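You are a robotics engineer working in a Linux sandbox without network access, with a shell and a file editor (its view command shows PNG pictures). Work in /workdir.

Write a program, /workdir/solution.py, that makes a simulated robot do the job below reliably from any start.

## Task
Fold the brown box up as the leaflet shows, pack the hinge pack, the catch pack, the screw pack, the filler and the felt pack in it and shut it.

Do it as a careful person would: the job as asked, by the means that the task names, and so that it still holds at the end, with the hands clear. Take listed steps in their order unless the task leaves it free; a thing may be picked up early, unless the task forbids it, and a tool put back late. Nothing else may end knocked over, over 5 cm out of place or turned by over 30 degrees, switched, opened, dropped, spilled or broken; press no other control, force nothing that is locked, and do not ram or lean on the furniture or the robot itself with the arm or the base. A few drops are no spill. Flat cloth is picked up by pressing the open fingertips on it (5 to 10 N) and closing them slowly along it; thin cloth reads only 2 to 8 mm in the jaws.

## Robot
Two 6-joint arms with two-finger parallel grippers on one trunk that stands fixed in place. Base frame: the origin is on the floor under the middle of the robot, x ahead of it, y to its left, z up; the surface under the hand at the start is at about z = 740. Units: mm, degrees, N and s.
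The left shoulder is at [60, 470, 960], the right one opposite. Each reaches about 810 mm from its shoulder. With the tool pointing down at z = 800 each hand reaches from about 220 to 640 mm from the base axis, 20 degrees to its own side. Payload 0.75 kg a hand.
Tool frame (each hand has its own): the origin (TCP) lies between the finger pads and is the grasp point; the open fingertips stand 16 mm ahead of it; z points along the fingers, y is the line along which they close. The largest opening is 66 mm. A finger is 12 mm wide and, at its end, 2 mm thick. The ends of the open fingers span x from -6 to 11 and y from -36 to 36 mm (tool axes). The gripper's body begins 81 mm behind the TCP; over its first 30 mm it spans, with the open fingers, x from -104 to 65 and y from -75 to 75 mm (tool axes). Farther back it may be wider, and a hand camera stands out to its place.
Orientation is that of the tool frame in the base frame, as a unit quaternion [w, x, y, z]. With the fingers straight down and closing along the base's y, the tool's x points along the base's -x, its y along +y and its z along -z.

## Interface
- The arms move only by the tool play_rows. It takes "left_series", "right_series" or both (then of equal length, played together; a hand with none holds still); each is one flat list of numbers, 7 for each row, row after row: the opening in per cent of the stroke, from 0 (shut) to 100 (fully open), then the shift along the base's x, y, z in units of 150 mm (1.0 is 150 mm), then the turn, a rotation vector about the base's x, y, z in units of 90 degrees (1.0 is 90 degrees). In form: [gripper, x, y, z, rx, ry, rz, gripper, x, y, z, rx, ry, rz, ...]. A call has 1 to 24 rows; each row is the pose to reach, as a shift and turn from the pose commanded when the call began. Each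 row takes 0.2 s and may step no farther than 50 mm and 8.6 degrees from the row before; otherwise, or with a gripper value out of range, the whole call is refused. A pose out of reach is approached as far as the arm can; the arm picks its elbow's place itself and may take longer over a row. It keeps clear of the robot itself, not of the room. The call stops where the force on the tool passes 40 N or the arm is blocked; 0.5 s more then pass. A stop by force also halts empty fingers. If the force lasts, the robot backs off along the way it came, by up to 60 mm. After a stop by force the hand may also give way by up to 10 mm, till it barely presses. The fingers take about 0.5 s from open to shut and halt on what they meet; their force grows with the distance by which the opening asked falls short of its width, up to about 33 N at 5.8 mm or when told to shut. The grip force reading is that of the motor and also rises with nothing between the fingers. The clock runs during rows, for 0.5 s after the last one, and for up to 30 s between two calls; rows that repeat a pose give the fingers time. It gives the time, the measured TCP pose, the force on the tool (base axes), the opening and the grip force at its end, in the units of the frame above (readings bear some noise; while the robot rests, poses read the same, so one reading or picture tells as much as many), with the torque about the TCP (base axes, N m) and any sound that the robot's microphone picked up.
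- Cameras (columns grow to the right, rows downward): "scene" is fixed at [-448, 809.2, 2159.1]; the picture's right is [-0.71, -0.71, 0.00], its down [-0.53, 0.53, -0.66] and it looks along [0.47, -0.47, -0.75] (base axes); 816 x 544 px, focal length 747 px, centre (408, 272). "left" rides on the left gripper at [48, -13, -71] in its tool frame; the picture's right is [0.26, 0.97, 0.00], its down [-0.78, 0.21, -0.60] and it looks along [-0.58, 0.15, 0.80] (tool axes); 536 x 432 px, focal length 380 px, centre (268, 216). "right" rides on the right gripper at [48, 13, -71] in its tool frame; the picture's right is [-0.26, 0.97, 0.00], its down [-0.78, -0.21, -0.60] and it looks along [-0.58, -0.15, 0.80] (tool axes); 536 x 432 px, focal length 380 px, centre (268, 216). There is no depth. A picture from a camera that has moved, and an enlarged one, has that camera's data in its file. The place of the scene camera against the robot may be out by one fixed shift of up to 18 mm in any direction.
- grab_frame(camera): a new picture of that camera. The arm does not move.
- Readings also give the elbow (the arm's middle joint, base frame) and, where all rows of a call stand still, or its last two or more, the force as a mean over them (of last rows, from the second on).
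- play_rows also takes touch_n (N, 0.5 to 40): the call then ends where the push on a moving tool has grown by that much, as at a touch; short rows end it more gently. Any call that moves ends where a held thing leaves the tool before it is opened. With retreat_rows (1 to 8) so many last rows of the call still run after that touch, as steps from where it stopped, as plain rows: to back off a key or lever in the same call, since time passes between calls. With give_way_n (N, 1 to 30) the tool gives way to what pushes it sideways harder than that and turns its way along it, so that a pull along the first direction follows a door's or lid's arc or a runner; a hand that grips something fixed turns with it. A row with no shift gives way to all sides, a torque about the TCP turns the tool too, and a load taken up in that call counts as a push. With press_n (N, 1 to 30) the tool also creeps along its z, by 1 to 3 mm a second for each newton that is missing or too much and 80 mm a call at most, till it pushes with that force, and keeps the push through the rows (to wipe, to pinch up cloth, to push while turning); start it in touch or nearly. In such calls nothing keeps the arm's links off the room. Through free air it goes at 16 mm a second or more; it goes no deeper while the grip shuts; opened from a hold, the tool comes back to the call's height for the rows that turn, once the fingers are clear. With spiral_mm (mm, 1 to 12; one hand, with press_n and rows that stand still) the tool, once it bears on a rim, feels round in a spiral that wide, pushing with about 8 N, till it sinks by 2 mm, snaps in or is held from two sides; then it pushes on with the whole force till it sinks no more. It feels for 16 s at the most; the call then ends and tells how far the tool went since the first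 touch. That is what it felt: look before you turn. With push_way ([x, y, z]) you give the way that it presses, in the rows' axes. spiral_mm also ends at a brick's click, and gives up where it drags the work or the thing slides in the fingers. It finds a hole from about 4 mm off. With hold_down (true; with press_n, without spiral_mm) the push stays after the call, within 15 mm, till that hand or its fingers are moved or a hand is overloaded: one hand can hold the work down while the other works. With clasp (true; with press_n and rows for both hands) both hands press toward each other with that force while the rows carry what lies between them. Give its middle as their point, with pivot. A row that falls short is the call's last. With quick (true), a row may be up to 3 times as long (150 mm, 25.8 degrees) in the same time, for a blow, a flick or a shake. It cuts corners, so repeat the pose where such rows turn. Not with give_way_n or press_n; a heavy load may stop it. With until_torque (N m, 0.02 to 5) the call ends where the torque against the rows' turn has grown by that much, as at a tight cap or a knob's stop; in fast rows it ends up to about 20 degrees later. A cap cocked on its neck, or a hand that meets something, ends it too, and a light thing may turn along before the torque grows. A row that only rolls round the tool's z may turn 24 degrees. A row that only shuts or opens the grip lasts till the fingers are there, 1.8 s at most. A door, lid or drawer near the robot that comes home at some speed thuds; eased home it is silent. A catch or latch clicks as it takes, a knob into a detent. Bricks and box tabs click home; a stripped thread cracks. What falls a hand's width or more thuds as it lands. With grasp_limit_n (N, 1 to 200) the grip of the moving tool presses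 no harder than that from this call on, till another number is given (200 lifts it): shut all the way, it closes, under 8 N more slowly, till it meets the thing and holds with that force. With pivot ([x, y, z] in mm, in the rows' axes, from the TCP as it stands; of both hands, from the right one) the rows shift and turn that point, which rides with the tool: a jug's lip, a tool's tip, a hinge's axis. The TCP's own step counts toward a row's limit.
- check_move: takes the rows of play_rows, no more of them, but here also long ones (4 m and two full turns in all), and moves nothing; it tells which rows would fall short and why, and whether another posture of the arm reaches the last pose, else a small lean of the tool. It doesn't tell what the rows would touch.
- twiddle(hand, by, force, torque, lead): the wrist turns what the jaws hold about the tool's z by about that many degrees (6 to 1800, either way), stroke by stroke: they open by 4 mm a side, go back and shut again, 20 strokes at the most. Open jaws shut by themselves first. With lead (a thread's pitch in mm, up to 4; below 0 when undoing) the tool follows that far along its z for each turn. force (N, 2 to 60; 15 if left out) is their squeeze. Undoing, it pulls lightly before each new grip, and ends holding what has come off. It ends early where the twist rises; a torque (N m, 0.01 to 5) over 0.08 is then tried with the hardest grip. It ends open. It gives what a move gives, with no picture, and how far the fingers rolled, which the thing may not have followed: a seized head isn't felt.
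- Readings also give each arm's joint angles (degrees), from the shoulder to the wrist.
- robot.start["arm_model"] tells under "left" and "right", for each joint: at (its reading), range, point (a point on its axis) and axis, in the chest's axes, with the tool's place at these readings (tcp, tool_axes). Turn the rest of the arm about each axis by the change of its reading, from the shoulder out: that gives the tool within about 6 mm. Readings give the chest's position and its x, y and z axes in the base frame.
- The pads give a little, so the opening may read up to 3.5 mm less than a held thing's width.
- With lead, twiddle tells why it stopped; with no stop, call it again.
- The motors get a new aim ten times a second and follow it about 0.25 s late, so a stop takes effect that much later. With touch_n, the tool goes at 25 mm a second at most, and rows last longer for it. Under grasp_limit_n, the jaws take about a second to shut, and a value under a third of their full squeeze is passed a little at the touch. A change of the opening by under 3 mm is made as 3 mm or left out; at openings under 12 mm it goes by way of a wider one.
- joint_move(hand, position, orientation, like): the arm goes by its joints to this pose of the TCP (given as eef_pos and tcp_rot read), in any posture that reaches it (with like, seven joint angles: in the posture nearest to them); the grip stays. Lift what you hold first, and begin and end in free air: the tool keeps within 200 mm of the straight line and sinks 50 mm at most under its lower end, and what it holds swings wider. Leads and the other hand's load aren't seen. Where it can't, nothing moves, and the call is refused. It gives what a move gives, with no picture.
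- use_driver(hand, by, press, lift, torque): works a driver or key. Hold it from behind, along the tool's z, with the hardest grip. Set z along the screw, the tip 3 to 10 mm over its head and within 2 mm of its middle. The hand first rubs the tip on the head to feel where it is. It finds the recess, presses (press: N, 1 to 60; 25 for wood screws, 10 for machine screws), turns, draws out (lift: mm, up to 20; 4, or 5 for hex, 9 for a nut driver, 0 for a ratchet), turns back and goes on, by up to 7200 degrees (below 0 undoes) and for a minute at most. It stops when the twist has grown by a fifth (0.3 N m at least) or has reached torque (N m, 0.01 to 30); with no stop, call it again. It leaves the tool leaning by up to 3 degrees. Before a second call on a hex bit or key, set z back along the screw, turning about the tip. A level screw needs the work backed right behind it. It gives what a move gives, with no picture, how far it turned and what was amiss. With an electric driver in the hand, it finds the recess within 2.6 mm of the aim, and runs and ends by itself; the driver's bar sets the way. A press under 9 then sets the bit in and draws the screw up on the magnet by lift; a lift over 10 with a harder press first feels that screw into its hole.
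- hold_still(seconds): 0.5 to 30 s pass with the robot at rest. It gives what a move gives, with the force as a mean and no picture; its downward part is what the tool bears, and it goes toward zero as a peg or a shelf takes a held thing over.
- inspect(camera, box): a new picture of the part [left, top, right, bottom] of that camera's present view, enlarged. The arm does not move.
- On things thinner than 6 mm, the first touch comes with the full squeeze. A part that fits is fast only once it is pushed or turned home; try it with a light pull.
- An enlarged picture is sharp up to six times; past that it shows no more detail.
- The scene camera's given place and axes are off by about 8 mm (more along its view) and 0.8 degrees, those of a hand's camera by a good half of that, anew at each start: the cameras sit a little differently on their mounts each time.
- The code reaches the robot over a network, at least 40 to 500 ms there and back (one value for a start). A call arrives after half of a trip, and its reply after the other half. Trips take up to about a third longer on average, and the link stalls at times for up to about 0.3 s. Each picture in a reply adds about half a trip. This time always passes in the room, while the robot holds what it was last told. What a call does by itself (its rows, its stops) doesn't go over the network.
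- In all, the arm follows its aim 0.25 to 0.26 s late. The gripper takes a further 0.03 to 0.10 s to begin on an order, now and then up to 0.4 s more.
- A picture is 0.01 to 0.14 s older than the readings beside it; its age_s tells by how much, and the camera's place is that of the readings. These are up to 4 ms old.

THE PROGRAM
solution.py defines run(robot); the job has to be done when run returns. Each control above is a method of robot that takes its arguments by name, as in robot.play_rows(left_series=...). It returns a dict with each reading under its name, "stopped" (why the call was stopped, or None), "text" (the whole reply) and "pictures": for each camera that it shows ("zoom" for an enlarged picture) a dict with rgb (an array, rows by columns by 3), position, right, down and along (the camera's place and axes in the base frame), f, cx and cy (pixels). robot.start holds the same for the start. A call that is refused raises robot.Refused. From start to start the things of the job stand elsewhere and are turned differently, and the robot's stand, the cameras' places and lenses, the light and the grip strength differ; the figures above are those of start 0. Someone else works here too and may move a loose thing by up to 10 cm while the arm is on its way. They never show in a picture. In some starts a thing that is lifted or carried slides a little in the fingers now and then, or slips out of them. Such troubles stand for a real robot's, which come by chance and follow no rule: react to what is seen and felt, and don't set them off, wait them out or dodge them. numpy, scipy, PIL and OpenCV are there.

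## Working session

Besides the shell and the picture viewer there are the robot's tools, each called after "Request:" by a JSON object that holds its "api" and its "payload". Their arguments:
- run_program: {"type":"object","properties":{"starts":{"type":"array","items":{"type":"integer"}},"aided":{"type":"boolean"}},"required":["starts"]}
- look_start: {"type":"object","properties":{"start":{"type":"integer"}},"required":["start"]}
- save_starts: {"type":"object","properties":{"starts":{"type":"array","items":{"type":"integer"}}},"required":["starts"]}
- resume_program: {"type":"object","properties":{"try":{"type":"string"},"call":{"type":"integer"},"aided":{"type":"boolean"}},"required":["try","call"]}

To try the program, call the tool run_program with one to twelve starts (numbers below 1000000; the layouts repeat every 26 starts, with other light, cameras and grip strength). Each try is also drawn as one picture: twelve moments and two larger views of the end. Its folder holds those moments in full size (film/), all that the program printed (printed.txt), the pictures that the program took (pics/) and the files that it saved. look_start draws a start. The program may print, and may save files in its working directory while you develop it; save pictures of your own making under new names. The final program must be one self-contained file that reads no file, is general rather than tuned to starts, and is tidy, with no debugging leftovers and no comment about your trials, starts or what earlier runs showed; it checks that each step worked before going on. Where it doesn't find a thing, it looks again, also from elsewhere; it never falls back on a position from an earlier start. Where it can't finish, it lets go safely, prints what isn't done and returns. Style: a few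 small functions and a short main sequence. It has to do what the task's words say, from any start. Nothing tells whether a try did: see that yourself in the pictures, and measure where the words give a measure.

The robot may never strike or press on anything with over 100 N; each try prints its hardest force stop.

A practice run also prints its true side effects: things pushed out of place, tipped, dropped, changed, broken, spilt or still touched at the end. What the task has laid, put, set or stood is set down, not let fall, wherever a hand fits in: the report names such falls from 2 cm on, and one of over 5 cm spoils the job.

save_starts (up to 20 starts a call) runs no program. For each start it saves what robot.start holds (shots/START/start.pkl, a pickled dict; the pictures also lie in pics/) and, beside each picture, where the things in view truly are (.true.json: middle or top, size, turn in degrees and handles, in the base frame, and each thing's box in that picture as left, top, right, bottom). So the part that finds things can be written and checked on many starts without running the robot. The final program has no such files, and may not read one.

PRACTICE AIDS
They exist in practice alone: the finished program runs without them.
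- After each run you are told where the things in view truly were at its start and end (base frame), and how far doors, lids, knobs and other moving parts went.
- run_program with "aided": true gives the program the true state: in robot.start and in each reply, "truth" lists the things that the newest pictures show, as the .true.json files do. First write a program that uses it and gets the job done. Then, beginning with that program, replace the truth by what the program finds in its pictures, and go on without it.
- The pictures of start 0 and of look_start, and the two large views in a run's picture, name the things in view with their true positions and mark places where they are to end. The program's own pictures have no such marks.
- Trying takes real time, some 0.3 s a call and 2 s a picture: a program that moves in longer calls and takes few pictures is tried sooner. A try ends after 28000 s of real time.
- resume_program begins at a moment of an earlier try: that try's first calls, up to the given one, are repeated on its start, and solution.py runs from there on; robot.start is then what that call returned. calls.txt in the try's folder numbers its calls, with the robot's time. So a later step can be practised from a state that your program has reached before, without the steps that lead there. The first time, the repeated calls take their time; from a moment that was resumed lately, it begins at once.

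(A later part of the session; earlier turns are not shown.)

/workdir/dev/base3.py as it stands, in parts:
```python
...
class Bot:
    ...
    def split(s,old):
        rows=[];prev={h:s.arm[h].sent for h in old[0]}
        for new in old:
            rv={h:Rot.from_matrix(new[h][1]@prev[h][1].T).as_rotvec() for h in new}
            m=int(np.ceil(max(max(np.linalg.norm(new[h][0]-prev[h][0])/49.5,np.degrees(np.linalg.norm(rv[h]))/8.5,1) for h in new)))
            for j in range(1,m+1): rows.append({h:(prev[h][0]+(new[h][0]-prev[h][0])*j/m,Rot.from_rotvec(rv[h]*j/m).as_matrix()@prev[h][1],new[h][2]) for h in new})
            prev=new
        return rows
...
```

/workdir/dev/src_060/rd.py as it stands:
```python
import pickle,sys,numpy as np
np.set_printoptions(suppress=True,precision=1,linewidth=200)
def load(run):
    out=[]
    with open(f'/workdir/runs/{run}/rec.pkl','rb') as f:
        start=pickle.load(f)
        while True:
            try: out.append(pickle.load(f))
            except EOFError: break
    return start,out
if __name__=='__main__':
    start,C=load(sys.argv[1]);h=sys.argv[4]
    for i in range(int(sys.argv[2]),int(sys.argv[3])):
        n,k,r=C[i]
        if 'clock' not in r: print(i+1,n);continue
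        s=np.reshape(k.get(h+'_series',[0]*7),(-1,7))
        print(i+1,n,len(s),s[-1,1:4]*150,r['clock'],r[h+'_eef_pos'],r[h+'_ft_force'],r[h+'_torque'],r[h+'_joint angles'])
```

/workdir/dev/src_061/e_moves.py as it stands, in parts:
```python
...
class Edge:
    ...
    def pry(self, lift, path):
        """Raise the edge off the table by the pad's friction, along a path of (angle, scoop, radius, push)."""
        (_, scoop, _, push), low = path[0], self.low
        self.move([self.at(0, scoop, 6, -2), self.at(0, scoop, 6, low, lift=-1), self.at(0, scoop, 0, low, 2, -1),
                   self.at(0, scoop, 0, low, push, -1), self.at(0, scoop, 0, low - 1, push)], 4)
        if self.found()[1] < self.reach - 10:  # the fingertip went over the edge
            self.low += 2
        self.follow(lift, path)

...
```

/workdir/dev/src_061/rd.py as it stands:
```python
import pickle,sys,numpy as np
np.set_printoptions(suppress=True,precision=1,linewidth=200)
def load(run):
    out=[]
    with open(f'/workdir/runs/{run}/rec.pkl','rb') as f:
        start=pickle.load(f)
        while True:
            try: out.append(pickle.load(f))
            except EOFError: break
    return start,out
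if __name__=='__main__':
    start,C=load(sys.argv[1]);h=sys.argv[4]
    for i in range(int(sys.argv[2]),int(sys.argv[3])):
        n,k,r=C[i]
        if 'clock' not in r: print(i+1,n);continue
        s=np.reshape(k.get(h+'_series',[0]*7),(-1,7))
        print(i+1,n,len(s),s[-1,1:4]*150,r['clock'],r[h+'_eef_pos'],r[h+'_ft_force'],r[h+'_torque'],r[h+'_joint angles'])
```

```bash
cd /workdir/src; sed -i 's/self.found()\[1\] < self.reach - 10:/self.found()[1] < self.reach - 13:/' e_moves.py
cat > final.sh <<'EOF'
#!/bin/bash
# final.sh : the delivered program, without the development lines
cd /workdir/src
python3 - <<'PY'
parts=[''.join(l for l in open(f+'.py') if not l.rstrip().endswith('#dev')).strip('\n') for f in 'a_geo b_box c_cell d_see e_moves f_tray g_lid h_packs i_main'.split()]
open('../solution.py','w').write('\n\n\n'.join(parts)+'\n')
PY
EOF
chmod +x final.sh; ./final.sh; cd ..; python3 -c "import ast;ast.parse(open('solution.py').read())"; wc -l solution.py; grep -nE "FAKE|log\(|say\(|seen\(|odd\(|Rec|REC|#dev|truth|open\(" solution.py; python3 -m pyflakes solution.py 2>&1 | head; awk 'length>120' solution.py | wc -l
python3 - <<'EOF'
import ast,re
src=open('/workdir/solution.py').read();T=ast.parse(src)
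names=[n.name for n in ast.walk(T) if isinstance(n,(ast.FunctionDef,ast.ClassDef))]+[t.id for n in T.body if isinstance(n,ast.Assign) for tt in n.targets for t in ast.walk(tt) if isinstance(t,ast.Name)]
print('unused',[n for n in set(names) if len(re.findall(r'\b'+n+r'\b',src))<2])
import builtins
defined=set(names)|set(dir(builtins))|{a.asname or a.name for n in ast.walk(T) if isinstance(n,(ast.Import,ast.ImportFrom)) for a in n.names}|{n.id for n in ast.walk(T) if isinstance(n,ast.Name) and isinstance(n.ctx,ast.Store)}|{a.arg for n in ast.walk(T) if isinstance(n,ast.arguments) for a in n.args+n.kwonlyargs+[x for x in (n.vararg,n.kwarg) if x]}|{'trouble'}
print('undefined',{n.id for n in ast.walk(T) if isinstance(n,ast.Name)}-defined)
print(sorted([(n.end_lineno-n.lineno+1,n.name) for n in ast.walk(T) if isinstance(n,ast.FunctionDef)])[-8:])
EOF
cd src; python3 - <<'EOF'
import glob,numpy as np
from rd import load
for d in sorted(glob.glob('/workdir/runs/061_start*')):
    s,C=load(d.split('/')[-1]);last={};box=None
    for n,k,r in C:
        if isinstance(r,dict) and r.get('truth'):
            T={t['name']:t for t in r['truth']}
            b=T.get('brown box')
            if b:
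                for p in('hinge pack','catch pack','screw pack','filler','felt pack'):
                    if p in T: last[p]=(np.subtract(T[p]['centre'],b['centre']).round().astype(int).tolist(),T[p].get('tilt'))
    print(d[-3:],*last.values())
EOF
```

```text
1427 solution.py
488:        red, blue, bright = np.log(rgb[..., 0] / rgb[..., 1]), np.log(rgb[..., 2] / rgb[..., 1]), rgb.max(2)
571:    def seen(x, height):
585:            low, high = seen(x, 0), seen(x, 3)
589:            J = np.array([((seen(x + 1e-4 * step, 3) - high) * slope).sum(1) for step in np.eye(33)]) / 1e-4
592:        return np.mean(np.abs(np.minimum(distance(seen(x, 0)), distance(seen(x, 3)))) < 1.5)
594:    rough = seen(np.zeros(33), 3)[::8]
python3.13: No module named pyflakes
0
unused ['__getattr__', 'run']
undefined set()
[(21, 'fold_front'), (22, 'fold_ear'), (22, 'swing_lid_up'), (23, 'fit_pack'), (23, 'make_panels'), (26, 'fit_box'), (26, 'raise_lid'), (32, 'fit_arms')]
105 ([35, 37, 12], 0) ([48, -40, 12], 0) ([-51, 41, 12], 0) ([-8, -47, 12], 0) ([-59, -18, 11], 0)
106 ([42, 38, 12], 0) ([50, -41, 12], 0) ([-46, 44, 12], 0) ([-7, -47, 12], 0) ([-59, -15, 11], 0)
107 ([36, 37, 12], 0) ([48, -40, 12], 0) ([-50, 41, 12], 0) ([-9, -51, 12], 0) ([-58, -15, 11], 0)
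108 ([40, 40, 12], 0) ([51, -38, 12], 0) ([-52, 44, 12], 0) ([1, -47, 12], 0) ([-59, -13, 11], 0)
109 ([39, 43, 12], 0) ([47, -37, 12], 0) ([-50, 45, 12], 0) ([-7, -46, 12], 0) ([-59, -14, 11], 0)
111 ([36, 37, 12], 0) ([51, -44, 12], 0) ([-48, 41, 12], 0) ([-3, -50, 12], 0) ([-58, -19, 11], 0)
113 ([42, 40, 12], 0) ([50, -41, 12], 0) ([-50, 46, 12], 0) ([-5, -49, 12], 0) ([-57, -16, 11], 0)
115 ([39, 41, 12], 0) ([50, -41, 12], 0) ([-47, 44, 12], 0) ([-5, -47, 12], 0) ([-59, -16, 11], 0)
116 ([36, 39, 12], 0) ([48, -41, 12], 0) ([-49, 41, 12], 0) ([-4, -48, 12], 0) ([-59, -15, 11], 0)
118 ([39, 35, 12], 0) ([-49, 42, 12], 0) ([0, -50, 12], 0) ([-58, -13, 11], 0) ([50, -45, 12], 0)
120 ([42, 39, 12], 0) ([45, -38, 12], 0) ([-49, 45, 12], 0) ([-6, -47, 12], 0) ([-59, -11, 11], 0)
121 ([45, 42, 12], 0) ([51, -43, 12], 0) ([-49, 42, 12], 0) ([-6, -49, 12], 0) ([-58, -15, 11], 0)
```

```bash
cd /workdir; cp solution.py dev/solution_062.py
```

```text
(no output)
```

Request:
{"api": "run_program", "payload": {"starts": [20,21,22,23,24,25,130,136,138,140,143,145], "aided": false}}

```text
start 20: the program ran to its end; ended at 1458 s after 798 calls; force stops 0; side effects: none; picture: runs/062_start20/film.png
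truly, at the start (base frame, mm): brown box middle [426.0, 67.0, 741.0], turned 163.0 degrees; hinge pack middle [431.0, 343.0, 750.0], turned -9.0 degrees; brown box inside top [426.0, 65.0, 743.0], turned 163.0 degrees; catch pack middle [288.0, -380.0, 750.0], turned 70.0 degrees; screw pack middle [288.0, 321.0, 750.0], turned 57.0 degrees; filler middle [645.0, -290.0, 750.0], turned 138.0 degrees; felt pack middle [500.0, -333.0, 749.0], turned 44.0 degrees; brown box right side middle [304.0, 104.0, 741.0], turned to 0.0 degrees (shut 90.0, open 0.0); brown box lid middle [353.0, -174.0, 741.0], turned to 0.0 degrees (shut 90.0, open 0.0); brown box right back ear middle [267.0, -18.0, 741.0], turned to 0.0 degrees (shut 90.0, open 0.0); brown box right lid wing middle [239.0, -142.0, 741.0], turned to 0.0 degrees (shut 90.0, open 0.0); brown box right front ear middle [341.0, 226.0, 741.0], turned to -0.0 degrees (shut 90.0, open 0.0); brown box lid flap middle [318.0, -287.0, 741.0], turned to 0.0 degrees (shut 90.0, open 0.0); brown box back wall middle [389.0, -56.0, 741.0], turned to -0.0 degrees (shut 90.0, open 0.0); brown box left lid wing middle [465.0, -212.0, 741.0], turned to 0.0 degrees (shut 90.0, open 0.0); brown box front wall middle [464.0, 189.0, 741.0], turned to -0.0 degrees (shut 90.0, open 0.0)
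truly, at the end (base frame, mm): brown box wall top middle [388.0, 98.0, 795.0], turned to 89.9 degrees (shut 90.0, open 0.0); brown box front wall middle [388.0, 101.0, 768.0], turned to 89.5 degrees (shut 90.0, open 0.0); brown box inner wall middle [388.0, 94.0, 768.0], turned to 90.6 degrees (shut 90.0, open 0.0); brown box back wall middle [390.0, -103.0, 768.0], turned to 87.8 degrees (shut 90.0, open 0.0); brown box lid middle [389.0, -8.0, 791.0], turned to 94.0 degrees (shut 90.0, open 0.0); brown box left side middle [491.0, 0.0, 768.0], turned to 89.6 degrees (shut 90.0, open 0.0); brown box left lid wing middle [484.0, -4.0, 771.0], turned to 97.0 degrees (shut 90.0, open 0.0); brown box right lid wing middle [295.0, -6.0, 770.0], turned to 96.5 degrees (shut 90.0, open 0.0); brown box right side middle [288.0, -2.0, 768.0], turned to 89.6 degrees (shut 90.0, open 0.0)
truly, parts that move: brown box right side turns from 90 (shut) to 0 (open) degrees: 0 at the start, 0 to 149 on the way, 89.6 at the end; brown box lid turns from 90 (shut) to 0 (open) degrees: 0 at the start, -2.6 to 94 on the way, 94 at the end; brown box right back ear turns from 90 (shut) to 0 (open) degrees: 0 at the start, -37.3 to 142.4 on the way, 89.5 at the end; brown box right lid wing turns from 90 (shut) to 0 (open) degrees: 0 at the start, 0 to 163.1 on the way, 96.5 at the end; brown box right front ear turns from 90 (shut) to 0 (open) degrees: -0 at the start, -37.3 to 141.9 on the way, 89.6 at the end; brown box lid flap turns from 90 (shut) to 0 (open) degrees: 0 at the start, -8.8 to 112.7 on the way, 84.4 at the end; brown box back wall turns from 90 (shut) to 0 (open) degrees: -0 at the start, -0.7 to 90.5 on the way, 87.8 at the end; brown box left lid wing turns from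 90 (shut) to 0 (open) degrees: 0 at the start, 0 to 164.1 on the way, 97 at the end
While trying to move the felt pack aside: the felt pack is not between the fingers

start 21: the program ran to its end; ended at 1550 s after 854 calls; force stops 0; side effects: none; picture: runs/062_start21/film.png
truly, at the start (base frame, mm): brown box middle [439.0, 138.0, 741.0], turned 149.0 degrees; hinge pack middle [493.0, 520.0, 750.0], turned 47.0 degrees; brown box inside top [438.0, 137.0, 743.0], turned 149.0 degrees; catch pack middle [329.0, -326.0, 750.0], turned -97.0 degrees; screw pack middle [654.0, 409.0, 750.0], turned -143.0 degrees; filler middle [712.0, -321.0, 750.0], turned -59.0 degrees; felt pack middle [563.0, -338.0, 749.0], turned -9.0 degrees; brown box left lid wing middle [409.0, -141.0, 741.0], turned to 0.0 degrees (shut 90.0, open 0.0); brown box lid middle [309.0, -77.0, 741.0], turned to -0.0 degrees (shut 90.0, open 0.0); brown box left back ear middle [483.0, -37.0, 741.0], turned to 0.0 degrees (shut 90.0, open 0.0); brown box back wall middle [373.0, 28.0, 741.0], turned to -0.0 degrees (shut 90.0, open 0.0); brown box lid flap middle [248.0, -179.0, 741.0], turned to 0.0 degrees (shut 90.0, open 0.0); brown box right lid wing middle [206.0, -20.0, 741.0], turned to 0.0 degrees (shut 90.0, open 0.0); brown box right side middle [329.0, 204.0, 741.0], turned to 0.0 degrees (shut 90.0, open 0.0); brown box left side middle [548.0, 72.0, 741.0], turned to -0.0 degrees (shut 90.0, open 0.0); brown box right back ear middle [263.0, 95.0, 741.0], turned to 0.0 degrees (shut 90.0, open 0.0)
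truly, at the end (base frame, mm): brown box middle [391.0, -1.0, 741.0], turned 180.0 degrees; brown box wall top middle [391.0, 98.0, 795.0], turned to 89.3 degrees (shut 90.0, open 0.0); brown box back wall middle [391.0, -103.0, 768.0], turned to 87.8 degrees (shut 90.0, open 0.0); brown box front wall middle [391.0, 101.0, 768.0], turned to 89.5 degrees (shut 90.0, open 0.0); brown box inner wall middle [391.0, 94.0, 769.0], turned to 91.1 degrees (shut 90.0, open 0.0); brown box lid middle [391.0, -8.0, 791.0], turned to 94.1 degrees (shut 90.0, open 0.0); brown box right lid wing middle [297.0, -5.0, 770.0], turned to 97.5 degrees (shut 90.0, open 0.0); brown box left side middle [493.0, -1.0, 768.0], turned to 89.6 degrees (shut 90.0, open 0.0); brown box right side middle [290.0, -1.0, 768.0], turned to 89.6 degrees (shut 90.0, open 0.0)
truly, parts that move: brown box left lid wing turns from 90 (shut) to 0 (open) degrees: 0 at the start, 0 to 165.1 on the way, 98.3 at the end; brown box lid turns from 90 (shut) to 0 (open) degrees: -0 at the start, -2.5 to 94.1 on the way, 94.1 at the end; brown box left back ear turns from 90 (shut) to 0 (open) degrees: 0 at the start, -35.9 to 145.2 on the way, 89.5 at the end; brown box back wall turns from 90 (shut) to 0 (open) degrees: -0 at the start, -0.2 to 90.5 on the way, 87.8 at the end; brown box lid flap turns from 90 (shut) to 0 (open) degrees: 0 at the start, -8.5 to 113.6 on the way, 84.3 at the end; brown box right lid wing turns from 90 (shut) to 0 (open) degrees: 0 at the start, 0 to 163.4 on the way, 97.5 at the end; brown box right side turns from 90 (shut) to 0 (open) degrees: 0 at the start, 0 to 152.5 on the way, 89.6 at the end; brown box left side turns from 90 (shut) to 0 (open) degrees: -0 at the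 start, -0 to 148.8 on the way, 89.6 at the end

start 22: the program ran to its end; ended at 1500 s after 747 calls; force stops 0; side effects: none; picture: runs/062_start22/film.png
truly, at the start (base frame, mm): brown box middle [438.0, 0.0, 741.0], turned -171.0 degrees; hinge pack middle [353.0, 254.0, 750.0], turned 178.0 degrees; brown box inside top [438.0, -2.0, 743.0], turned -171.0 degrees; catch pack middle [381.0, -519.0, 750.0], turned 106.0 degrees; screw pack middle [401.0, 395.0, 750.0], turned -17.0 degrees; filler middle [486.0, -527.0, 750.0], turned -32.0 degrees; felt pack middle [690.0, -468.0, 749.0], turned 60.0 degrees; brown box right front ear middle [292.0, 106.0, 741.0], turned to -0.0 degrees (shut 90.0, open 0.0); brown box front wall middle [418.0, 127.0, 741.0], turned to -0.0 degrees (shut 90.0, open 0.0); brown box right side middle [311.0, -20.0, 741.0], turned to 0.0 degrees (shut 90.0, open 0.0); brown box wall top middle [413.0, 156.0, 741.0], turned to -0.0 degrees (shut 90.0, open 0.0); brown box inner wall middle [409.0, 185.0, 741.0], turned to 0.0 degrees (shut 90.0, open 0.0); brown box right lid wing middle [360.0, -270.0, 741.0], turned to 0.0 degrees (shut 90.0, open 0.0); brown box lid middle [476.0, -248.0, 741.0], turned to 0.0 degrees (shut 90.0, open 0.0); brown box left front ear middle [545.0, 146.0, 741.0], turned to -0.0 degrees (shut 90.0, open 0.0); brown box right back ear middle [331.0, -146.0, 741.0], turned to 0.0 degrees (shut 90.0, open 0.0)
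truly, at the end (base frame, mm): brown box wall top middle [391.0, 102.0, 795.0], turned to 89.6 degrees (shut 90.0, open 0.0); brown box front wall middle [391.0, 106.0, 768.0], turned to 89.5 degrees (shut 90.0, open 0.0); brown box back wall middle [394.0, -99.0, 768.0], turned to 87.8 degrees (shut 90.0, open 0.0); brown box inner wall middle [391.0, 99.0, 768.0], turned to 90.9 degrees (shut 90.0, open 0.0); brown box lid middle [393.0, -3.0, 791.0], turned to 94.2 degrees (shut 90.0, open 0.0); brown box left lid wing middle [487.0, 1.0, 770.0], turned to 98.1 degrees (shut 90.0, open 0.0); brown box right lid wing middle [298.0, -1.0, 770.0], turned to 95.6 degrees (shut 90.0, open 0.0); brown box left side middle [494.0, 5.0, 768.0], turned to 89.6 degrees (shut 90.0, open 0.0)
truly, parts that move: brown box right front ear turns from 90 (shut) to 0 (open) degrees: -0 at the start, -38.1 to 145.8 on the way, 89.6 at the end; brown box front wall turns from 90 (shut) to 0 (open) degrees: -0 at the start, -0.1 to 90.5 on the way, 89.5 at the end; brown box right side turns from 90 (shut) to 0 (open) degrees: 0 at the start, 0 to 149.2 on the way, 89.6 at the end; brown box wall top turns from 90 (shut) to 0 (open) degrees: -0 at the start, -0.3 to 98.2 on the way, 89.6 at the end; brown box inner wall turns from 90 (shut) to 0 (open) degrees: 0 at the start, 0 to 111.3 on the way, 90.9 at the end; brown box right lid wing turns from 90 (shut) to 0 (open) degrees: 0 at the start, 0 to 161.5 on the way, 95.6 at the end; brown box lid turns from 90 (shut) to 0 (open) degrees: 0 at the start, -1.7 to 94.2 on the way, 94.2 at the end; brown box left front ear turns from 90 (shut) to 0 (open) degrees: -0 at the start, -27.9 to 145.5 on the way, 89.6 at the end

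start 23: the program ran to its end; ended at 1475 s after 724 calls; force stops 0; side effects: none; picture: runs/062_start23/film.png
truly, at the start (base frame, mm): brown box middle [415.0, 43.0, 741.0], turned 179.0 degrees; hinge pack middle [308.0, 404.0, 750.0], turned 78.0 degrees; brown box inside top [414.0, 42.0, 743.0], turned 179.0 degrees; catch pack middle [508.0, -421.0, 750.0], turned -139.0 degrees; screw pack middle [568.0, 447.0, 750.0], turned -122.0 degrees; filler middle [551.0, -341.0, 750.0], turned -90.0 degrees; felt pack middle [373.0, -523.0, 749.0], turned 83.0 degrees; brown box front wall middle [416.0, 171.0, 741.0], turned to -0.0 degrees (shut 90.0, open 0.0); brown box wall top middle [416.0, 201.0, 741.0], turned to -0.0 degrees (shut 90.0, open 0.0); brown box inner wall middle [416.0, 231.0, 741.0], turned to 0.0 degrees (shut 90.0, open 0.0); brown box right front ear middle [288.0, 172.0, 741.0], turned to -0.0 degrees (shut 90.0, open 0.0); brown box left front ear middle [544.0, 169.0, 741.0], turned to -0.0 degrees (shut 90.0, open 0.0); brown box right side middle [286.0, 44.0, 741.0], turned to 0.0 degrees (shut 90.0, open 0.0); brown box left side middle [543.0, 42.0, 741.0], turned to 0.0 degrees (shut 90.0, open 0.0); brown box lid middle [412.0, -208.0, 741.0], turned to 0.0 degrees (shut 90.0, open 0.0); brown box right lid wing middle [294.0, -210.0, 741.0], turned to 0.0 degrees (shut 90.0, open 0.0)
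truly, at the end (base frame, mm): brown box wall top middle [405.0, 94.0, 795.0], turned to 89.4 degrees (shut 90.0, open 0.0); brown box front wall middle [405.0, 97.0, 768.0], turned to 89.5 degrees (shut 90.0, open 0.0); brown box back wall middle [402.0, -107.0, 768.0], turned to 88.2 degrees (shut 90.0, open 0.0); brown box inner wall middle [405.0, 91.0, 769.0], turned to 91.1 degrees (shut 90.0, open 0.0); brown box lid middle [404.0, -11.0, 791.0], turned to 93.6 degrees (shut 90.0, open 0.0); brown box left lid wing middle [497.0, -9.0, 770.0], turned to 100.0 degrees (shut 90.0, open 0.0); brown box right lid wing middle [309.0, -7.0, 770.0], turned to 96.0 degrees (shut 90.0, open 0.0); brown box left side middle [505.0, -6.0, 768.0], turned to 89.5 degrees (shut 90.0, open 0.0); brown box right side middle [302.0, -3.0, 768.0], turned to 89.6 degrees (shut 90.0, open 0.0)
truly, parts that move: brown box front wall turns from 90 (shut) to 0 (open) degrees: -0 at the start, -0 to 91.4 on the way, 89.5 at the end; brown box wall top turns from 90 (shut) to 0 (open) degrees: -0 at the start, -0.3 to 97.1 on the way, 89.4 at the end; brown box inner wall turns from 90 (shut) to 0 (open) degrees: 0 at the start, 0 to 110.6 on the way, 91.1 at the end; brown box right front ear turns from 90 (shut) to 0 (open) degrees: -0 at the start, -41.1 to 138.1 on the way, 89.6 at the end; brown box left front ear turns from 90 (shut) to 0 (open) degrees: -0 at the start, -21 to 145.6 on the way, 89.6 at the end; brown box right side turns from 90 (shut) to 0 (open) degrees: 0 at the start, 0 to 149.9 on the way, 89.6 at the end; brown box left side turns from 90 (shut) to 0 (open) degrees: 0 at the start, 0 to 143.8 on the way, 89.5 at the end; brown box lid turns from 90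 (shut) to 0 (open) degrees: 0 at the start, -2.3 to 93.6 on the way, 93.6 at the end

start 24: the program ran to its end; ended at 1656 s after 824 calls; force stops 0; side effects: none; picture: runs/062_start24/film.png
truly, at the start (base frame, mm): brown box middle [462.0, 133.0, 741.0], turned 175.0 degrees; hinge pack middle [386.0, 420.0, 750.0], turned -173.0 degrees; brown box inside top [462.0, 131.0, 743.0], turned 175.0 degrees; catch pack middle [421.0, -409.0, 750.0], turned 69.0 degrees; screw pack middle [553.0, 454.0, 750.0], turned -27.0 degrees; filler middle [535.0, -338.0, 750.0], turned -180.0 degrees; felt pack middle [289.0, -246.0, 749.0], turned 174.0 degrees; brown box right side middle [334.0, 143.0, 741.0], turned to 0.0 degrees (shut 90.0, open 0.0); brown box right front ear middle [344.0, 270.0, 741.0], turned to -0.0 degrees (shut 90.0, open 0.0); brown box front wall middle [472.0, 261.0, 741.0], turned to -0.0 degrees (shut 90.0, open 0.0); brown box right lid wing middle [324.0, -112.0, 741.0], turned to 0.0 degrees (shut 90.0, open 0.0); brown box wall top middle [475.0, 291.0, 741.0], turned to -0.0 degrees (shut 90.0, open 0.0); brown box right back ear middle [324.0, 16.0, 741.0], turned to 0.0 degrees (shut 90.0, open 0.0); brown box lid middle [442.0, -117.0, 741.0], turned to 0.0 degrees (shut 90.0, open 0.0); brown box back wall middle [452.0, 5.0, 741.0], turned to -0.0 degrees (shut 90.0, open 0.0); brown box inner wall middle [477.0, 320.0, 741.0], turned to 0.0 degrees (shut 90.0, open 0.0)
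truly, at the end (base frame, mm): brown box wall top middle [388.0, 100.0, 795.0], turned to 89.3 degrees (shut 90.0, open 0.0); brown box front wall middle [388.0, 103.0, 768.0], turned to 89.5 degrees (shut 90.0, open 0.0); brown box back wall middle [395.0, -101.0, 768.0], turned to 88.8 degrees (shut 90.0, open 0.0); brown box inner wall middle [388.0, 97.0, 769.0], turned to 91.2 degrees (shut 90.0, open 0.0); brown box lid middle [392.0, -5.0, 791.0], turned to 93.2 degrees (shut 90.0, open 0.0); brown box left lid wing middle [484.0, 1.0, 771.0], turned to 101.4 degrees (shut 90.0, open 0.0); brown box left side middle [493.0, 5.0, 768.0], turned to 89.5 degrees (shut 90.0, open 0.0); brown box right lid wing middle [297.0, -5.0, 770.0], turned to 95.9 degrees (shut 90.0, open 0.0); brown box right side middle [290.0, -2.0, 768.0], turned to 89.5 degrees (shut 90.0, open 0.0)
truly, parts that move: brown box right side turns from 90 (shut) to 0 (open) degrees: 0 at the start, 0 to 153.1 on the way, 89.5 at the end; brown box right front ear turns from 90 (shut) to 0 (open) degrees: -0 at the start, -53 to 148.7 on the way, 89.6 at the end; brown box front wall turns from 90 (shut) to 0 (open) degrees: -0 at the start, -0 to 90.6 on the way, 89.5 at the end; brown box right lid wing turns from 90 (shut) to 0 (open) degrees: 0 at the start, 0 to 161 on the way, 95.9 at the end; brown box wall top turns from 90 (shut) to 0 (open) degrees: -0 at the start, -0.4 to 98.2 on the way, 89.3 at the end; brown box right back ear turns from 90 (shut) to 0 (open) degrees: 0 at the start, -53 to 140 on the way, 89.5 at the end; brown box lid turns from 90 (shut) to 0 (open) degrees: 0 at the start, -2.3 to 93.2 on the way, 93.2 at the end; brown box back wall turns from 90 (shut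) to 0 (open) degrees: -0 at the start, -0.9 to 90.5 on the way, 88.8 at the end
While trying to pack the filler: the filler is not between the fingers

start 25: the program ran to its end; ended at 1555 s after 821 calls; force stops 0; side effects: none; picture: runs/062_start25/film.png
truly, at the start (base frame, mm): brown box middle [397.0, 71.0, 741.0], turned 177.0 degrees; hinge pack middle [566.0, 498.0, 750.0], turned 61.0 degrees; brown box inside top [397.0, 70.0, 743.0], turned 177.0 degrees; catch pack middle [397.0, -426.0, 750.0], turned -14.0 degrees; screw pack middle [276.0, 449.0, 750.0], turned -95.0 degrees; filler middle [676.0, -216.0, 750.0], turned -31.0 degrees; felt pack middle [493.0, -470.0, 749.0], turned 63.0 degrees; brown box right front ear middle [276.0, 206.0, 741.0], turned to -0.0 degrees (shut 90.0, open 0.0); brown box front wall middle [404.0, 199.0, 741.0], turned to -0.0 degrees (shut 90.0, open 0.0); brown box right side middle [269.0, 78.0, 741.0], turned to 0.0 degrees (shut 90.0, open 0.0); brown box wall top middle [406.0, 229.0, 741.0], turned to -0.0 degrees (shut 90.0, open 0.0); brown box right lid wing middle [265.0, -177.0, 741.0], turned to 0.0 degrees (shut 90.0, open 0.0); brown box inner wall middle [407.0, 258.0, 741.0], turned to 0.0 degrees (shut 90.0, open 0.0); brown box lid middle [383.0, -180.0, 741.0], turned to 0.0 degrees (shut 90.0, open 0.0); brown box back wall middle [390.0, -57.0, 741.0], turned to -0.0 degrees (shut 90.0, open 0.0); brown box lid flap middle [377.0, -298.0, 741.0], turned to 0.0 degrees (shut 90.0, open 0.0)
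truly, at the end (base frame, mm): brown box wall top middle [401.0, 98.0, 795.0], turned to 90.1 degrees (shut 90.0, open 0.0); brown box back wall middle [399.0, -103.0, 768.0], turned to 87.8 degrees (shut 90.0, open 0.0); brown box front wall middle [401.0, 101.0, 768.0], turned to 89.5 degrees (shut 90.0, open 0.0); brown box inner wall middle [401.0, 95.0, 768.0], turned to 90.4 degrees (shut 90.0, open 0.0); brown box lid middle [400.0, -8.0, 791.0], turned to 94.0 degrees (shut 90.0, open 0.0); brown box left lid wing middle [493.0, -6.0, 771.0], turned to 100.6 degrees (shut 90.0, open 0.0); brown box right lid wing middle [305.0, -4.0, 770.0], turned to 94.6 degrees (shut 90.0, open 0.0); brown box left side middle [502.0, -2.0, 768.0], turned to 89.6 degrees (shut 90.0, open 0.0); brown box right side middle [299.0, 1.0, 768.0], turned to 89.6 degrees (shut 90.0, open 0.0)
truly, parts that move: brown box right front ear turns from 90 (shut) to 0 (open) degrees: -0 at the start, -22.7 to 144.9 on the way, 89.6 at the end; brown box front wall turns from 90 (shut) to 0 (open) degrees: -0 at the start, -0 to 90.6 on the way, 89.5 at the end; brown box right side turns from 90 (shut) to 0 (open) degrees: 0 at the start, 0 to 144.4 on the way, 89.6 at the end; brown box wall top turns from 90 (shut) to 0 (open) degrees: -0 at the start, -0.3 to 98.2 on the way, 90.1 at the end; brown box right lid wing turns from 90 (shut) to 0 (open) degrees: 0 at the start, 0 to 160.4 on the way, 94.6 at the end; brown box inner wall turns from 90 (shut) to 0 (open) degrees: 0 at the start, 0 to 110.4 on the way, 90.4 at the end; brown box lid turns from 90 (shut) to 0 (open) degrees: 0 at the start, -2.5 to 94 on the way, 94 at the end; brown box back wall turns from 90 (shut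) to 0 (open) degrees: -0 at the start, -0.4 to 90.5 on the way, 87.8 at the end
While trying to pack the hinge pack: the hinge pack is not between the fingers

start 130: the program ran to its end; ended at 1436 s after 791 calls; force stops 0; side effects: none; picture: runs/062_start130/film.png
truly, at the start (base frame, mm): brown box middle [432.0, -39.0, 741.0], turned 22.0 degrees; hinge pack middle [407.0, 461.0, 750.0], turned 33.0 degrees; brown box inside top [432.0, -38.0, 743.0], turned 22.0 degrees; catch pack middle [476.0, -358.0, 750.0], turned 123.0 degrees; screw pack middle [516.0, 342.0, 750.0], turned 31.0 degrees; filler middle [407.0, -471.0, 750.0], turned -64.0 degrees; felt pack middle [344.0, -310.0, 749.0], turned 24.0 degrees; brown box back wall middle [385.0, 80.0, 741.0], turned to -0.0 degrees (shut 90.0, open 0.0); brown box lid middle [340.0, 194.0, 741.0], turned to -0.0 degrees (shut 90.0, open 0.0); brown box left back ear middle [266.0, 32.0, 741.0], turned to 0.0 degrees (shut 90.0, open 0.0); brown box left lid wing middle [229.0, 154.0, 741.0], turned to 0.0 degrees (shut 90.0, open 0.0); brown box left front ear middle [360.0, -205.0, 741.0], turned to -0.0 degrees (shut 90.0, open 0.0); brown box right back ear middle [504.0, 126.0, 741.0], turned to 0.0 degrees (shut 90.0, open 0.0); brown box right lid wing middle [448.0, 241.0, 741.0], turned to 0.0 degrees (shut 90.0, open 0.0); brown box lid flap middle [296.0, 305.0, 741.0], turned to 0.0 degrees (shut 90.0, open 0.0); brown box left side middle [313.0, -86.0, 741.0], turned to 0.0 degrees (shut 90.0, open 0.0)
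truly, at the end (base frame, mm): brown box wall top middle [398.0, -107.0, 795.0], turned to 89.1 degrees (shut 90.0, open 0.0); brown box front wall middle [398.0, -110.0, 768.0], turned to 89.5 degrees (shut 90.0, open 0.0); brown box inner wall middle [398.0, -104.0, 769.0], turned to 91.4 degrees (shut 90.0, open 0.0); brown box back wall middle [393.0, 94.0, 768.0], turned to 87.8 degrees (shut 90.0, open 0.0); brown box lid middle [395.0, -1.0, 791.0], turned to 94.2 degrees (shut 90.0, open 0.0); brown box right lid wing middle [489.0, -2.0, 770.0], turned to 98.5 degrees (shut 90.0, open 0.0); brown box left side middle [294.0, -11.0, 768.0], turned to 89.6 degrees (shut 90.0, open 0.0); brown box left lid wing middle [300.0, -6.0, 770.0], turned to 95.5 degrees (shut 90.0, open 0.0); brown box right side middle [497.0, -6.0, 768.0], turned to 89.6 degrees (shut 90.0, open 0.0)
truly, parts that move: brown box back wall turns from 90 (shut) to 0 (open) degrees: -0 at the start, -0.5 to 90.5 on the way, 87.8 at the end; brown box lid turns from 90 (shut) to 0 (open) degrees: -0 at the start, -2.5 to 94.2 on the way, 94.2 at the end; brown box left back ear turns from 90 (shut) to 0 (open) degrees: 0 at the start, -44.1 to 147.9 on the way, 89.5 at the end; brown box left lid wing turns from 90 (shut) to 0 (open) degrees: 0 at the start, 0 to 161.2 on the way, 95.5 at the end; brown box left front ear turns from 90 (shut) to 0 (open) degrees: -0 at the start, -44.1 to 147.1 on the way, 89.6 at the end; brown box right back ear turns from 90 (shut) to 0 (open) degrees: 0 at the start, -34.9 to 143.9 on the way, 89.5 at the end; brown box right lid wing turns from 90 (shut) to 0 (open) degrees: 0 at the start, 0 to 166.2 on the way, 98.5 at the end; brown box lid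 flap turns from 90 (shut) to 0 (open) degrees: 0 at the start, -8.9 to 114.4 on the way, 84.2 at the end

start 136: the program ran to its end; ended at 1693 s after 855 calls; force stops 0; side effects: none; picture: runs/062_start136/film.png
truly, at the start (base frame, mm): brown box middle [421.0, -54.0, 741.0], turned 171.0 degrees; hinge pack middle [365.0, 342.0, 750.0], turned 180.0 degrees; brown box inside top [421.0, -56.0, 743.0], turned 171.0 degrees; catch pack middle [410.0, -580.0, 750.0], turned 99.0 degrees; screw pack middle [376.0, 232.0, 750.0], turned -108.0 degrees; filler middle [609.0, -388.0, 750.0], turned 121.0 degrees; felt pack middle [676.0, -508.0, 749.0], turned 146.0 degrees; brown box lid middle [384.0, -303.0, 741.0], turned to 0.0 degrees (shut 90.0, open 0.0); brown box lid flap middle [366.0, -420.0, 741.0], turned to 0.0 degrees (shut 90.0, open 0.0); brown box right lid wing middle [266.0, -289.0, 741.0], turned to 0.0 degrees (shut 90.0, open 0.0); brown box right front ear middle [314.0, 91.0, 741.0], turned to -0.0 degrees (shut 90.0, open 0.0); brown box right side middle [294.0, -35.0, 741.0], turned to 0.0 degrees (shut 90.0, open 0.0); brown box left lid wing middle [500.0, -324.0, 741.0], turned to 0.0 degrees (shut 90.0, open 0.0); brown box front wall middle [440.0, 73.0, 741.0], turned to -0.0 degrees (shut 90.0, open 0.0); brown box wall top middle [445.0, 102.0, 741.0], turned to -0.0 degrees (shut 90.0, open 0.0); brown box back wall middle [402.0, -181.0, 741.0], turned to -0.0 degrees (shut 90.0, open 0.0)
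truly, at the end (base frame, mm): brown box middle [398.0, -3.0, 741.0], turned -180.0 degrees; brown box wall top middle [398.0, 96.0, 795.0], turned to 89.2 degrees (shut 90.0, open 0.0); brown box back wall middle [398.0, -104.0, 768.0], turned to 89.5 degrees (shut 90.0, open 0.0); brown box front wall middle [398.0, 99.0, 768.0], turned to 89.5 degrees (shut 90.0, open 0.0); brown box inner wall middle [398.0, 93.0, 769.0], turned to 91.3 degrees (shut 90.0, open 0.0); brown box lid middle [398.0, -8.0, 792.0], turned to 92.1 degrees (shut 90.0, open 0.0); brown box right lid wing middle [303.0, -5.0, 771.0], turned to 95.7 degrees (shut 90.0, open 0.0); brown box left side middle [500.0, -2.0, 768.0], turned to 89.4 degrees (shut 90.0, open 0.0); brown box right side middle [296.0, -3.0, 768.0], turned to 89.4 degrees (shut 90.0, open 0.0)
truly, parts that move: brown box lid turns from 90 (shut) to 0 (open) degrees: 0 at the start, -2.4 to 92.1 on the way, 92.1 at the end; brown box lid flap turns from 90 (shut) to 0 (open) degrees: 0 at the start, -9.4 to 115.2 on the way, 88.7 at the end; brown box right lid wing turns from 90 (shut) to 0 (open) degrees: 0 at the start, 0 to 160.6 on the way, 95.7 at the end; brown box right front ear turns from 90 (shut) to 0 (open) degrees: -0 at the start, -37.6 to 142.3 on the way, 89.6 at the end; brown box right side turns from 90 (shut) to 0 (open) degrees: 0 at the start, 0 to 149.1 on the way, 89.4 at the end; brown box left lid wing turns from 90 (shut) to 0 (open) degrees: 0 at the start, 0 to 165.3 on the way, 98.6 at the end; brown box front wall turns from 90 (shut) to 0 (open) degrees: -0 at the start, -0 to 90.6 on the way, 89.5 at the end; brown box wall top turns from 90 (shut) to 0 (open) degrees: -0 at the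 start, -0.3 to 98.1 on the way, 89.2 at the end

start 138: the program ran to its end; ended at 1398 s after 791 calls; force stops 0; side effects: none; picture: runs/062_start138/film.png
truly, at the start (base frame, mm): brown box middle [468.0, 31.0, 741.0], turned 160.0 degrees; hinge pack middle [496.0, 341.0, 750.0], turned -167.0 degrees; brown box inside top [468.0, 30.0, 743.0], turned 160.0 degrees; catch pack middle [675.0, -322.0, 750.0], turned 96.0 degrees; screw pack middle [624.0, 400.0, 750.0], turned 32.0 degrees; filler middle [511.0, -556.0, 750.0], turned -68.0 degrees; felt pack middle [432.0, -441.0, 749.0], turned 125.0 degrees; brown box right side middle [348.0, 74.0, 741.0], turned to 0.0 degrees (shut 90.0, open 0.0); brown box right front ear middle [391.0, 194.0, 741.0], turned to -0.0 degrees (shut 90.0, open 0.0); brown box right back ear middle [305.0, -46.0, 741.0], turned to 0.0 degrees (shut 90.0, open 0.0); brown box front wall middle [511.0, 152.0, 741.0], turned to -0.0 degrees (shut 90.0, open 0.0); brown box lid middle [384.0, -206.0, 741.0], turned to 0.0 degrees (shut 90.0, open 0.0); brown box wall top middle [521.0, 180.0, 741.0], turned to -0.0 degrees (shut 90.0, open 0.0); brown box lid flap middle [344.0, -317.0, 741.0], turned to 0.0 degrees (shut 90.0, open 0.0); brown box inner wall middle [531.0, 208.0, 741.0], turned to -0.0 degrees (shut 90.0, open 0.0); brown box right lid wing middle [272.0, -169.0, 741.0], turned to 0.0 degrees (shut 90.0, open 0.0)
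truly, at the end (base frame, mm): brown box wall top middle [397.0, 101.0, 795.0], turned to 84.1 degrees (shut 90.0, open 0.0); brown box front wall middle [397.0, 104.0, 768.0], turned to 89.5 degrees (shut 90.0, open 0.0); brown box inner wall middle [397.0, 97.0, 769.0], turned to 95.4 degrees (shut 90.0, open 0.0); brown box back wall middle [399.0, -100.0, 768.0], turned to 89.5 degrees (shut 90.0, open 0.0); brown box lid middle [398.0, -3.0, 791.0], turned to 92.3 degrees (shut 90.0, open 0.0); brown box left side middle [500.0, 3.0, 768.0], turned to 89.5 degrees (shut 90.0, open 0.0); brown box right lid wing middle [303.0, -1.0, 770.0], turned to 95.6 degrees (shut 90.0, open 0.0); brown box right side middle [296.0, 1.0, 768.0], turned to 89.5 degrees (shut 90.0, open 0.0)
truly, parts that move: brown box right side turns from 90 (shut) to 0 (open) degrees: 0 at the start, -0.5 to 152.5 on the way, 89.5 at the end; brown box right front ear turns from 90 (shut) to 0 (open) degrees: -0 at the start, -50.6 to 139.3 on the way, 89.6 at the end; brown box right back ear turns from 90 (shut) to 0 (open) degrees: 0 at the start, -50.5 to 144.4 on the way, 89.6 at the end; brown box front wall turns from 90 (shut) to 0 (open) degrees: -0 at the start, -0 to 90.6 on the way, 89.5 at the end; brown box lid turns from 90 (shut) to 0 (open) degrees: 0 at the start, -2.4 to 92.3 on the way, 92.3 at the end; brown box wall top turns from 90 (shut) to 0 (open) degrees: -0 at the start, -0.2 to 98.3 on the way, 84.1 at the end; brown box lid flap turns from 90 (shut) to 0 (open) degrees: 0 at the start, -9.5 to 118.2 on the way, 87.4 at the end; brown box inner wall turns from 90 (shut) to 0 (open) degrees: -0 at the start, -0 to 111.1 on the way, 95.4 at the end

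start 140: the program ran to its end; ended at 1530 s after 793 calls; force stops 0; side effects: none; picture: runs/062_start140/film.png
truly, at the start (base frame, mm): brown box middle [443.0, -12.0, 741.0], turned 165.0 degrees; hinge pack middle [680.0, 359.0, 750.0], turned -136.0 degrees; brown box inside top [443.0, -13.0, 743.0], turned 165.0 degrees; catch pack middle [614.0, -418.0, 750.0], turned -11.0 degrees; filler middle [470.0, -471.0, 750.0], turned 3.0 degrees; felt pack middle [320.0, -451.0, 749.0], turned 56.0 degrees; brown box right front ear middle [354.0, 145.0, 741.0], turned to -0.0 degrees (shut 90.0, open 0.0); brown box right side middle [320.0, 23.0, 741.0], turned to 0.0 degrees (shut 90.0, open 0.0); brown box left lid wing middle [489.0, -289.0, 741.0], turned to 0.0 degrees (shut 90.0, open 0.0); brown box front wall middle [477.0, 112.0, 741.0], turned to -0.0 degrees (shut 90.0, open 0.0); brown box lid middle [376.0, -254.0, 741.0], turned to 0.0 degrees (shut 90.0, open 0.0); brown box lid flap middle [345.0, -368.0, 741.0], turned to 0.0 degrees (shut 90.0, open 0.0); brown box wall top middle [485.0, 141.0, 741.0], turned to -0.0 degrees (shut 90.0, open 0.0); brown box inner wall middle [493.0, 169.0, 741.0], turned to 0.0 degrees (shut 90.0, open 0.0); brown box right back ear middle [286.0, -100.0, 741.0], turned to 0.0 degrees (shut 90.0, open 0.0); brown box left back ear middle [533.0, -169.0, 741.0], turned to 0.0 degrees (shut 90.0, open 0.0)
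truly, at the end (base frame, mm): brown box middle [399.0, 9.0, 741.0], turned -180.0 degrees; brown box wall top middle [398.0, 107.0, 795.0], turned to 89.6 degrees (shut 90.0, open 0.0); brown box front wall middle [398.0, 110.0, 768.0], turned to 89.5 degrees (shut 90.0, open 0.0); brown box inner wall middle [398.0, 104.0, 768.0], turned to 90.9 degrees (shut 90.0, open 0.0); brown box back wall middle [400.0, -93.0, 768.0], turned to 89.3 degrees (shut 90.0, open 0.0); brown box lid middle [399.0, 3.0, 791.0], turned to 92.6 degrees (shut 90.0, open 0.0); brown box left lid wing middle [492.0, 7.0, 771.0], turned to 101.3 degrees (shut 90.0, open 0.0); brown box left side middle [501.0, 9.0, 768.0], turned to 89.5 degrees (shut 90.0, open 0.0); brown box right lid wing middle [304.0, 5.0, 770.0], turned to 96.4 degrees (shut 90.0, open 0.0); brown box right side middle [297.0, 8.0, 768.0], turned to 89.5 degrees (shut 90.0, open 0.0)
truly, parts that move: brown box right front ear turns from 90 (shut) to 0 (open) degrees: -0 at the start, -50 to 146.9 on the way, 89.6 at the end; brown box right side turns from 90 (shut) to 0 (open) degrees: 0 at the start, 0 to 152.3 on the way, 89.5 at the end; brown box left lid wing turns from 90 (shut) to 0 (open) degrees: 0 at the start, 0 to 169.6 on the way, 101.3 at the end; brown box front wall turns from 90 (shut) to 0 (open) degrees: -0 at the start, -0 to 90.5 on the way, 89.5 at the end; brown box lid turns from 90 (shut) to 0 (open) degrees: 0 at the start, -2.4 to 92.6 on the way, 92.6 at the end; brown box lid flap turns from 90 (shut) to 0 (open) degrees: 0 at the start, -8.9 to 117.7 on the way, 86.1 at the end; brown box wall top turns from 90 (shut) to 0 (open) degrees: -0 at the start, -0.3 to 98.2 on the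 way, 89.6 at the end; brown box inner wall turns from 90 (shut) to 0 (open) degrees: 0 at the start, 0 to 110.4 on the way, 90.9 at the end

start 143: the program ran to its end; ended at 1662 s after 822 calls; force stops 1, the hardest at 40 N; side effects: none; picture: runs/062_start143/film.png
truly, at the start (base frame, mm): brown box middle [448.0, 103.0, 741.0], turned 159.0 degrees; hinge pack middle [311.0, 301.0, 750.0], turned 10.0 degrees; brown box inside top [448.0, 102.0, 743.0], turned 159.0 degrees; catch pack middle [408.0, -501.0, 750.0], turned 56.0 degrees; screw pack middle [483.0, 411.0, 750.0], turned 64.0 degrees; filler middle [678.0, -486.0, 750.0], turned 141.0 degrees; felt pack middle [513.0, -368.0, 749.0], turned 26.0 degrees; brown box right side middle [329.0, 149.0, 741.0], turned to 0.0 degrees (shut 90.0, open 0.0); brown box right back ear middle [283.0, 30.0, 741.0], turned to 0.0 degrees (shut 90.0, open 0.0); brown box right front ear middle [375.0, 268.0, 741.0], turned to -0.0 degrees (shut 90.0, open 0.0); brown box back wall middle [402.0, -17.0, 741.0], turned to -0.0 degrees (shut 90.0, open 0.0); brown box lid middle [358.0, -131.0, 741.0], turned to 0.0 degrees (shut 90.0, open 0.0); brown box lid flap middle [316.0, -242.0, 741.0], turned to 0.0 degrees (shut 90.0, open 0.0); brown box right lid wing middle [247.0, -92.0, 741.0], turned to 0.0 degrees (shut 90.0, open 0.0); brown box front wall middle [494.0, 223.0, 741.0], turned to -0.0 degrees (shut 90.0, open 0.0); brown box left lid wing middle [467.0, -177.0, 741.0], turned to 0.0 degrees (shut 90.0, open 0.0)
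truly, at the end (base frame, mm): brown box wall top middle [388.0, 103.0, 795.0], turned to 90.2 degrees (shut 90.0, open 0.0); brown box front wall middle [388.0, 107.0, 768.0], turned to 89.5 degrees (shut 90.0, open 0.0); brown box back wall middle [389.0, -97.0, 768.0], turned to 89.7 degrees (shut 90.0, open 0.0); brown box inner wall middle [388.0, 100.0, 768.0], turned to 90.2 degrees (shut 90.0, open 0.0); brown box lid middle [388.0, 0.0, 792.0], turned to 92.0 degrees (shut 90.0, open 0.0); brown box left lid wing middle [482.0, 3.0, 771.0], turned to 98.8 degrees (shut 90.0, open 0.0); brown box left side middle [490.0, 6.0, 768.0], turned to 89.4 degrees (shut 90.0, open 0.0); brown box right lid wing middle [294.0, 2.0, 771.0], turned to 96.4 degrees (shut 90.0, open 0.0); brown box right side middle [287.0, 4.0, 768.0], turned to 89.4 degrees (shut 90.0, open 0.0)
truly, parts that move: brown box right side turns from 90 (shut) to 0 (open) degrees: 0 at the start, 0 to 155.4 on the way, 89.4 at the end; brown box right back ear turns from 90 (shut) to 0 (open) degrees: 0 at the start, -60.7 to 143 on the way, 89.6 at the end; brown box right front ear turns from 90 (shut) to 0 (open) degrees: -0 at the start, -60.7 to 136.5 on the way, 89.6 at the end; brown box back wall turns from 90 (shut) to 0 (open) degrees: -0 at the start, -0.3 to 90.5 on the way, 89.7 at the end; brown box lid turns from 90 (shut) to 0 (open) degrees: 0 at the start, -2.4 to 92 on the way, 92 at the end; brown box lid flap turns from 90 (shut) to 0 (open) degrees: 0 at the start, -10.1 to 118.5 on the way, 86.8 at the end; brown box right lid wing turns from 90 (shut) to 0 (open) degrees: 0 at the start, 0 to 161.3 on the way, 96.4 at the end; brown box front wall turns from 90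 (shut) to 0 (open) degrees: -0 at the start, -0 to 90.9 on the way, 89.5 at the end
While trying to move the box: stopped in row 4 (right hand): the force on the tool passed its limit at 40 N (the readings are from after the stop); the commanded pose is now the measured one
While trying to pack the catch pack: the catch pack is not between the fingers

start 145: the program ran to its end; ended at 1772 s after 777 calls; force stops 0; side effects: none; picture: runs/062_start145/film.png
truly, at the start (base frame, mm): brown box middle [371.0, -41.0, 741.0], turned -166.0 degrees; hinge pack middle [379.0, 341.0, 750.0], turned -149.0 degrees; brown box inside top [371.0, -43.0, 743.0], turned -166.0 degrees; catch pack middle [308.0, -512.0, 750.0], turned -85.0 degrees; screw pack middle [515.0, 399.0, 750.0], turned 127.0 degrees; filler middle [550.0, -522.0, 750.0], turned -14.0 degrees; felt pack middle [603.0, -418.0, 749.0], turned -95.0 degrees; brown box front wall middle [341.0, 83.0, 741.0], turned to -0.0 degrees (shut 90.0, open 0.0); brown box wall top middle [334.0, 112.0, 741.0], turned to -0.0 degrees (shut 90.0, open 0.0); brown box lid middle [430.0, -286.0, 741.0], turned to 0.0 degrees (shut 90.0, open 0.0); brown box inner wall middle [327.0, 141.0, 741.0], turned to 0.0 degrees (shut 90.0, open 0.0); brown box right lid wing middle [317.0, -317.0, 741.0], turned to 0.0 degrees (shut 90.0, open 0.0); brown box lid flap middle [458.0, -401.0, 741.0], turned to 0.0 degrees (shut 90.0, open 0.0); brown box left front ear middle [465.0, 113.0, 741.0], turned to -0.0 degrees (shut 90.0, open 0.0); brown box right front ear middle [217.0, 52.0, 741.0], turned to -0.0 degrees (shut 90.0, open 0.0); brown box back wall middle [401.0, -166.0, 741.0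], turned to -0.0 degrees (shut 90.0, open 0.0)
truly, at the end (base frame, mm): brown box wall top middle [394.0, 94.0, 795.0], turned to 89.0 degrees (shut 90.0, open 0.0); brown box back wall middle [392.0, -106.0, 768.0], turned to 88.3 degrees (shut 90.0, open 0.0); brown box front wall middle [394.0, 98.0, 768.0], turned to 89.5 degrees (shut 90.0, open 0.0); brown box inner wall middle [394.0, 91.0, 769.0], turned to 91.4 degrees (shut 90.0, open 0.0); brown box lid middle [393.0, -11.0, 791.0], turned to 93.6 degrees (shut 90.0, open 0.0); brown box left lid wing middle [487.0, -9.0, 770.0], turned to 98.0 degrees (shut 90.0, open 0.0); brown box right lid wing middle [298.0, -7.0, 770.0], turned to 96.8 degrees (shut 90.0, open 0.0); brown box left side middle [495.0, -5.0, 768.0], turned to 89.6 degrees (shut 90.0, open 0.0); brown box right side middle [291.0, -3.0, 768.0], turned to 89.6 degrees (shut 90.0, open 0.0)
truly, parts that move: brown box front wall turns from 90 (shut) to 0 (open) degrees: -0 at the start, -0 to 90.5 on the way, 89.5 at the end; brown box wall top turns from 90 (shut) to 0 (open) degrees: -0 at the start, -0.3 to 98.2 on the way, 89 at the end; brown box lid turns from 90 (shut) to 0 (open) degrees: 0 at the start, -2.4 to 93.6 on the way, 93.6 at the end; brown box inner wall turns from 90 (shut) to 0 (open) degrees: 0 at the start, 0 to 110 on the way, 91.4 at the end; brown box right lid wing turns from 90 (shut) to 0 (open) degrees: 0 at the start, 0 to 162 on the way, 96.8 at the end; brown box lid flap turns from 90 (shut) to 0 (open) degrees: 0 at the start, -9.1 to 118.1 on the way, 84.9 at the end; brown box left front ear turns from 90 (shut) to 0 (open) degrees: -0 at the start, -29 to 144 on the way, 89.6 at the end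; brown box right front ear turns from 90 (shut) to 0 (open) degrees: -0 at the start, -30 to 150.5 on the way, 89.6 at the end
```

```bash
cd /workdir/runs; ls 062_start20 062_start20/film; ls 062_start20/pics | tail -16; tail -5 062_start20/calls.txt | cut -c1-200; for d in 062_start*; do echo $d $(cat $d/printed.txt | wc -l) $(grep -c -i thud $d/calls.txt); done
```

```text
062_start20:
calls.txt
film
film.png
pics
printed.txt
solution.py

062_start20/film:
00_0s.png
01_52s.png
02_89s.png
03_157s.png
04_224s.png
05_350s.png
06_484s.png
07_718s.png
08_843s.png
09_1041s.png
10_1218s.png
11_1458s.png
781_right.json
781_right.png
784_right.json
784_right.png
798_left.json
798_left.png
800_right.json
800_right.png
849_left.json
849_left.png
851_right.json
851_right.png
858_left.json
858_left.png
860_right.json
860_right.png
794 1455.7 s play_rows
795 1456.8 s hold_still
796 1456.9 s grab_frame
797 1458.1 s hold_still
798 1458.2 s grab_frame
062_start130 0 0
062_start136 0 0
062_start138 0 0
062_start140 0 0
062_start143 2 0
062_start145 0 0
062_start20 1 0
062_start21 0 0
062_start22 0 0
062_start23 0 0
062_start24 1 0
062_start25 1 0
```

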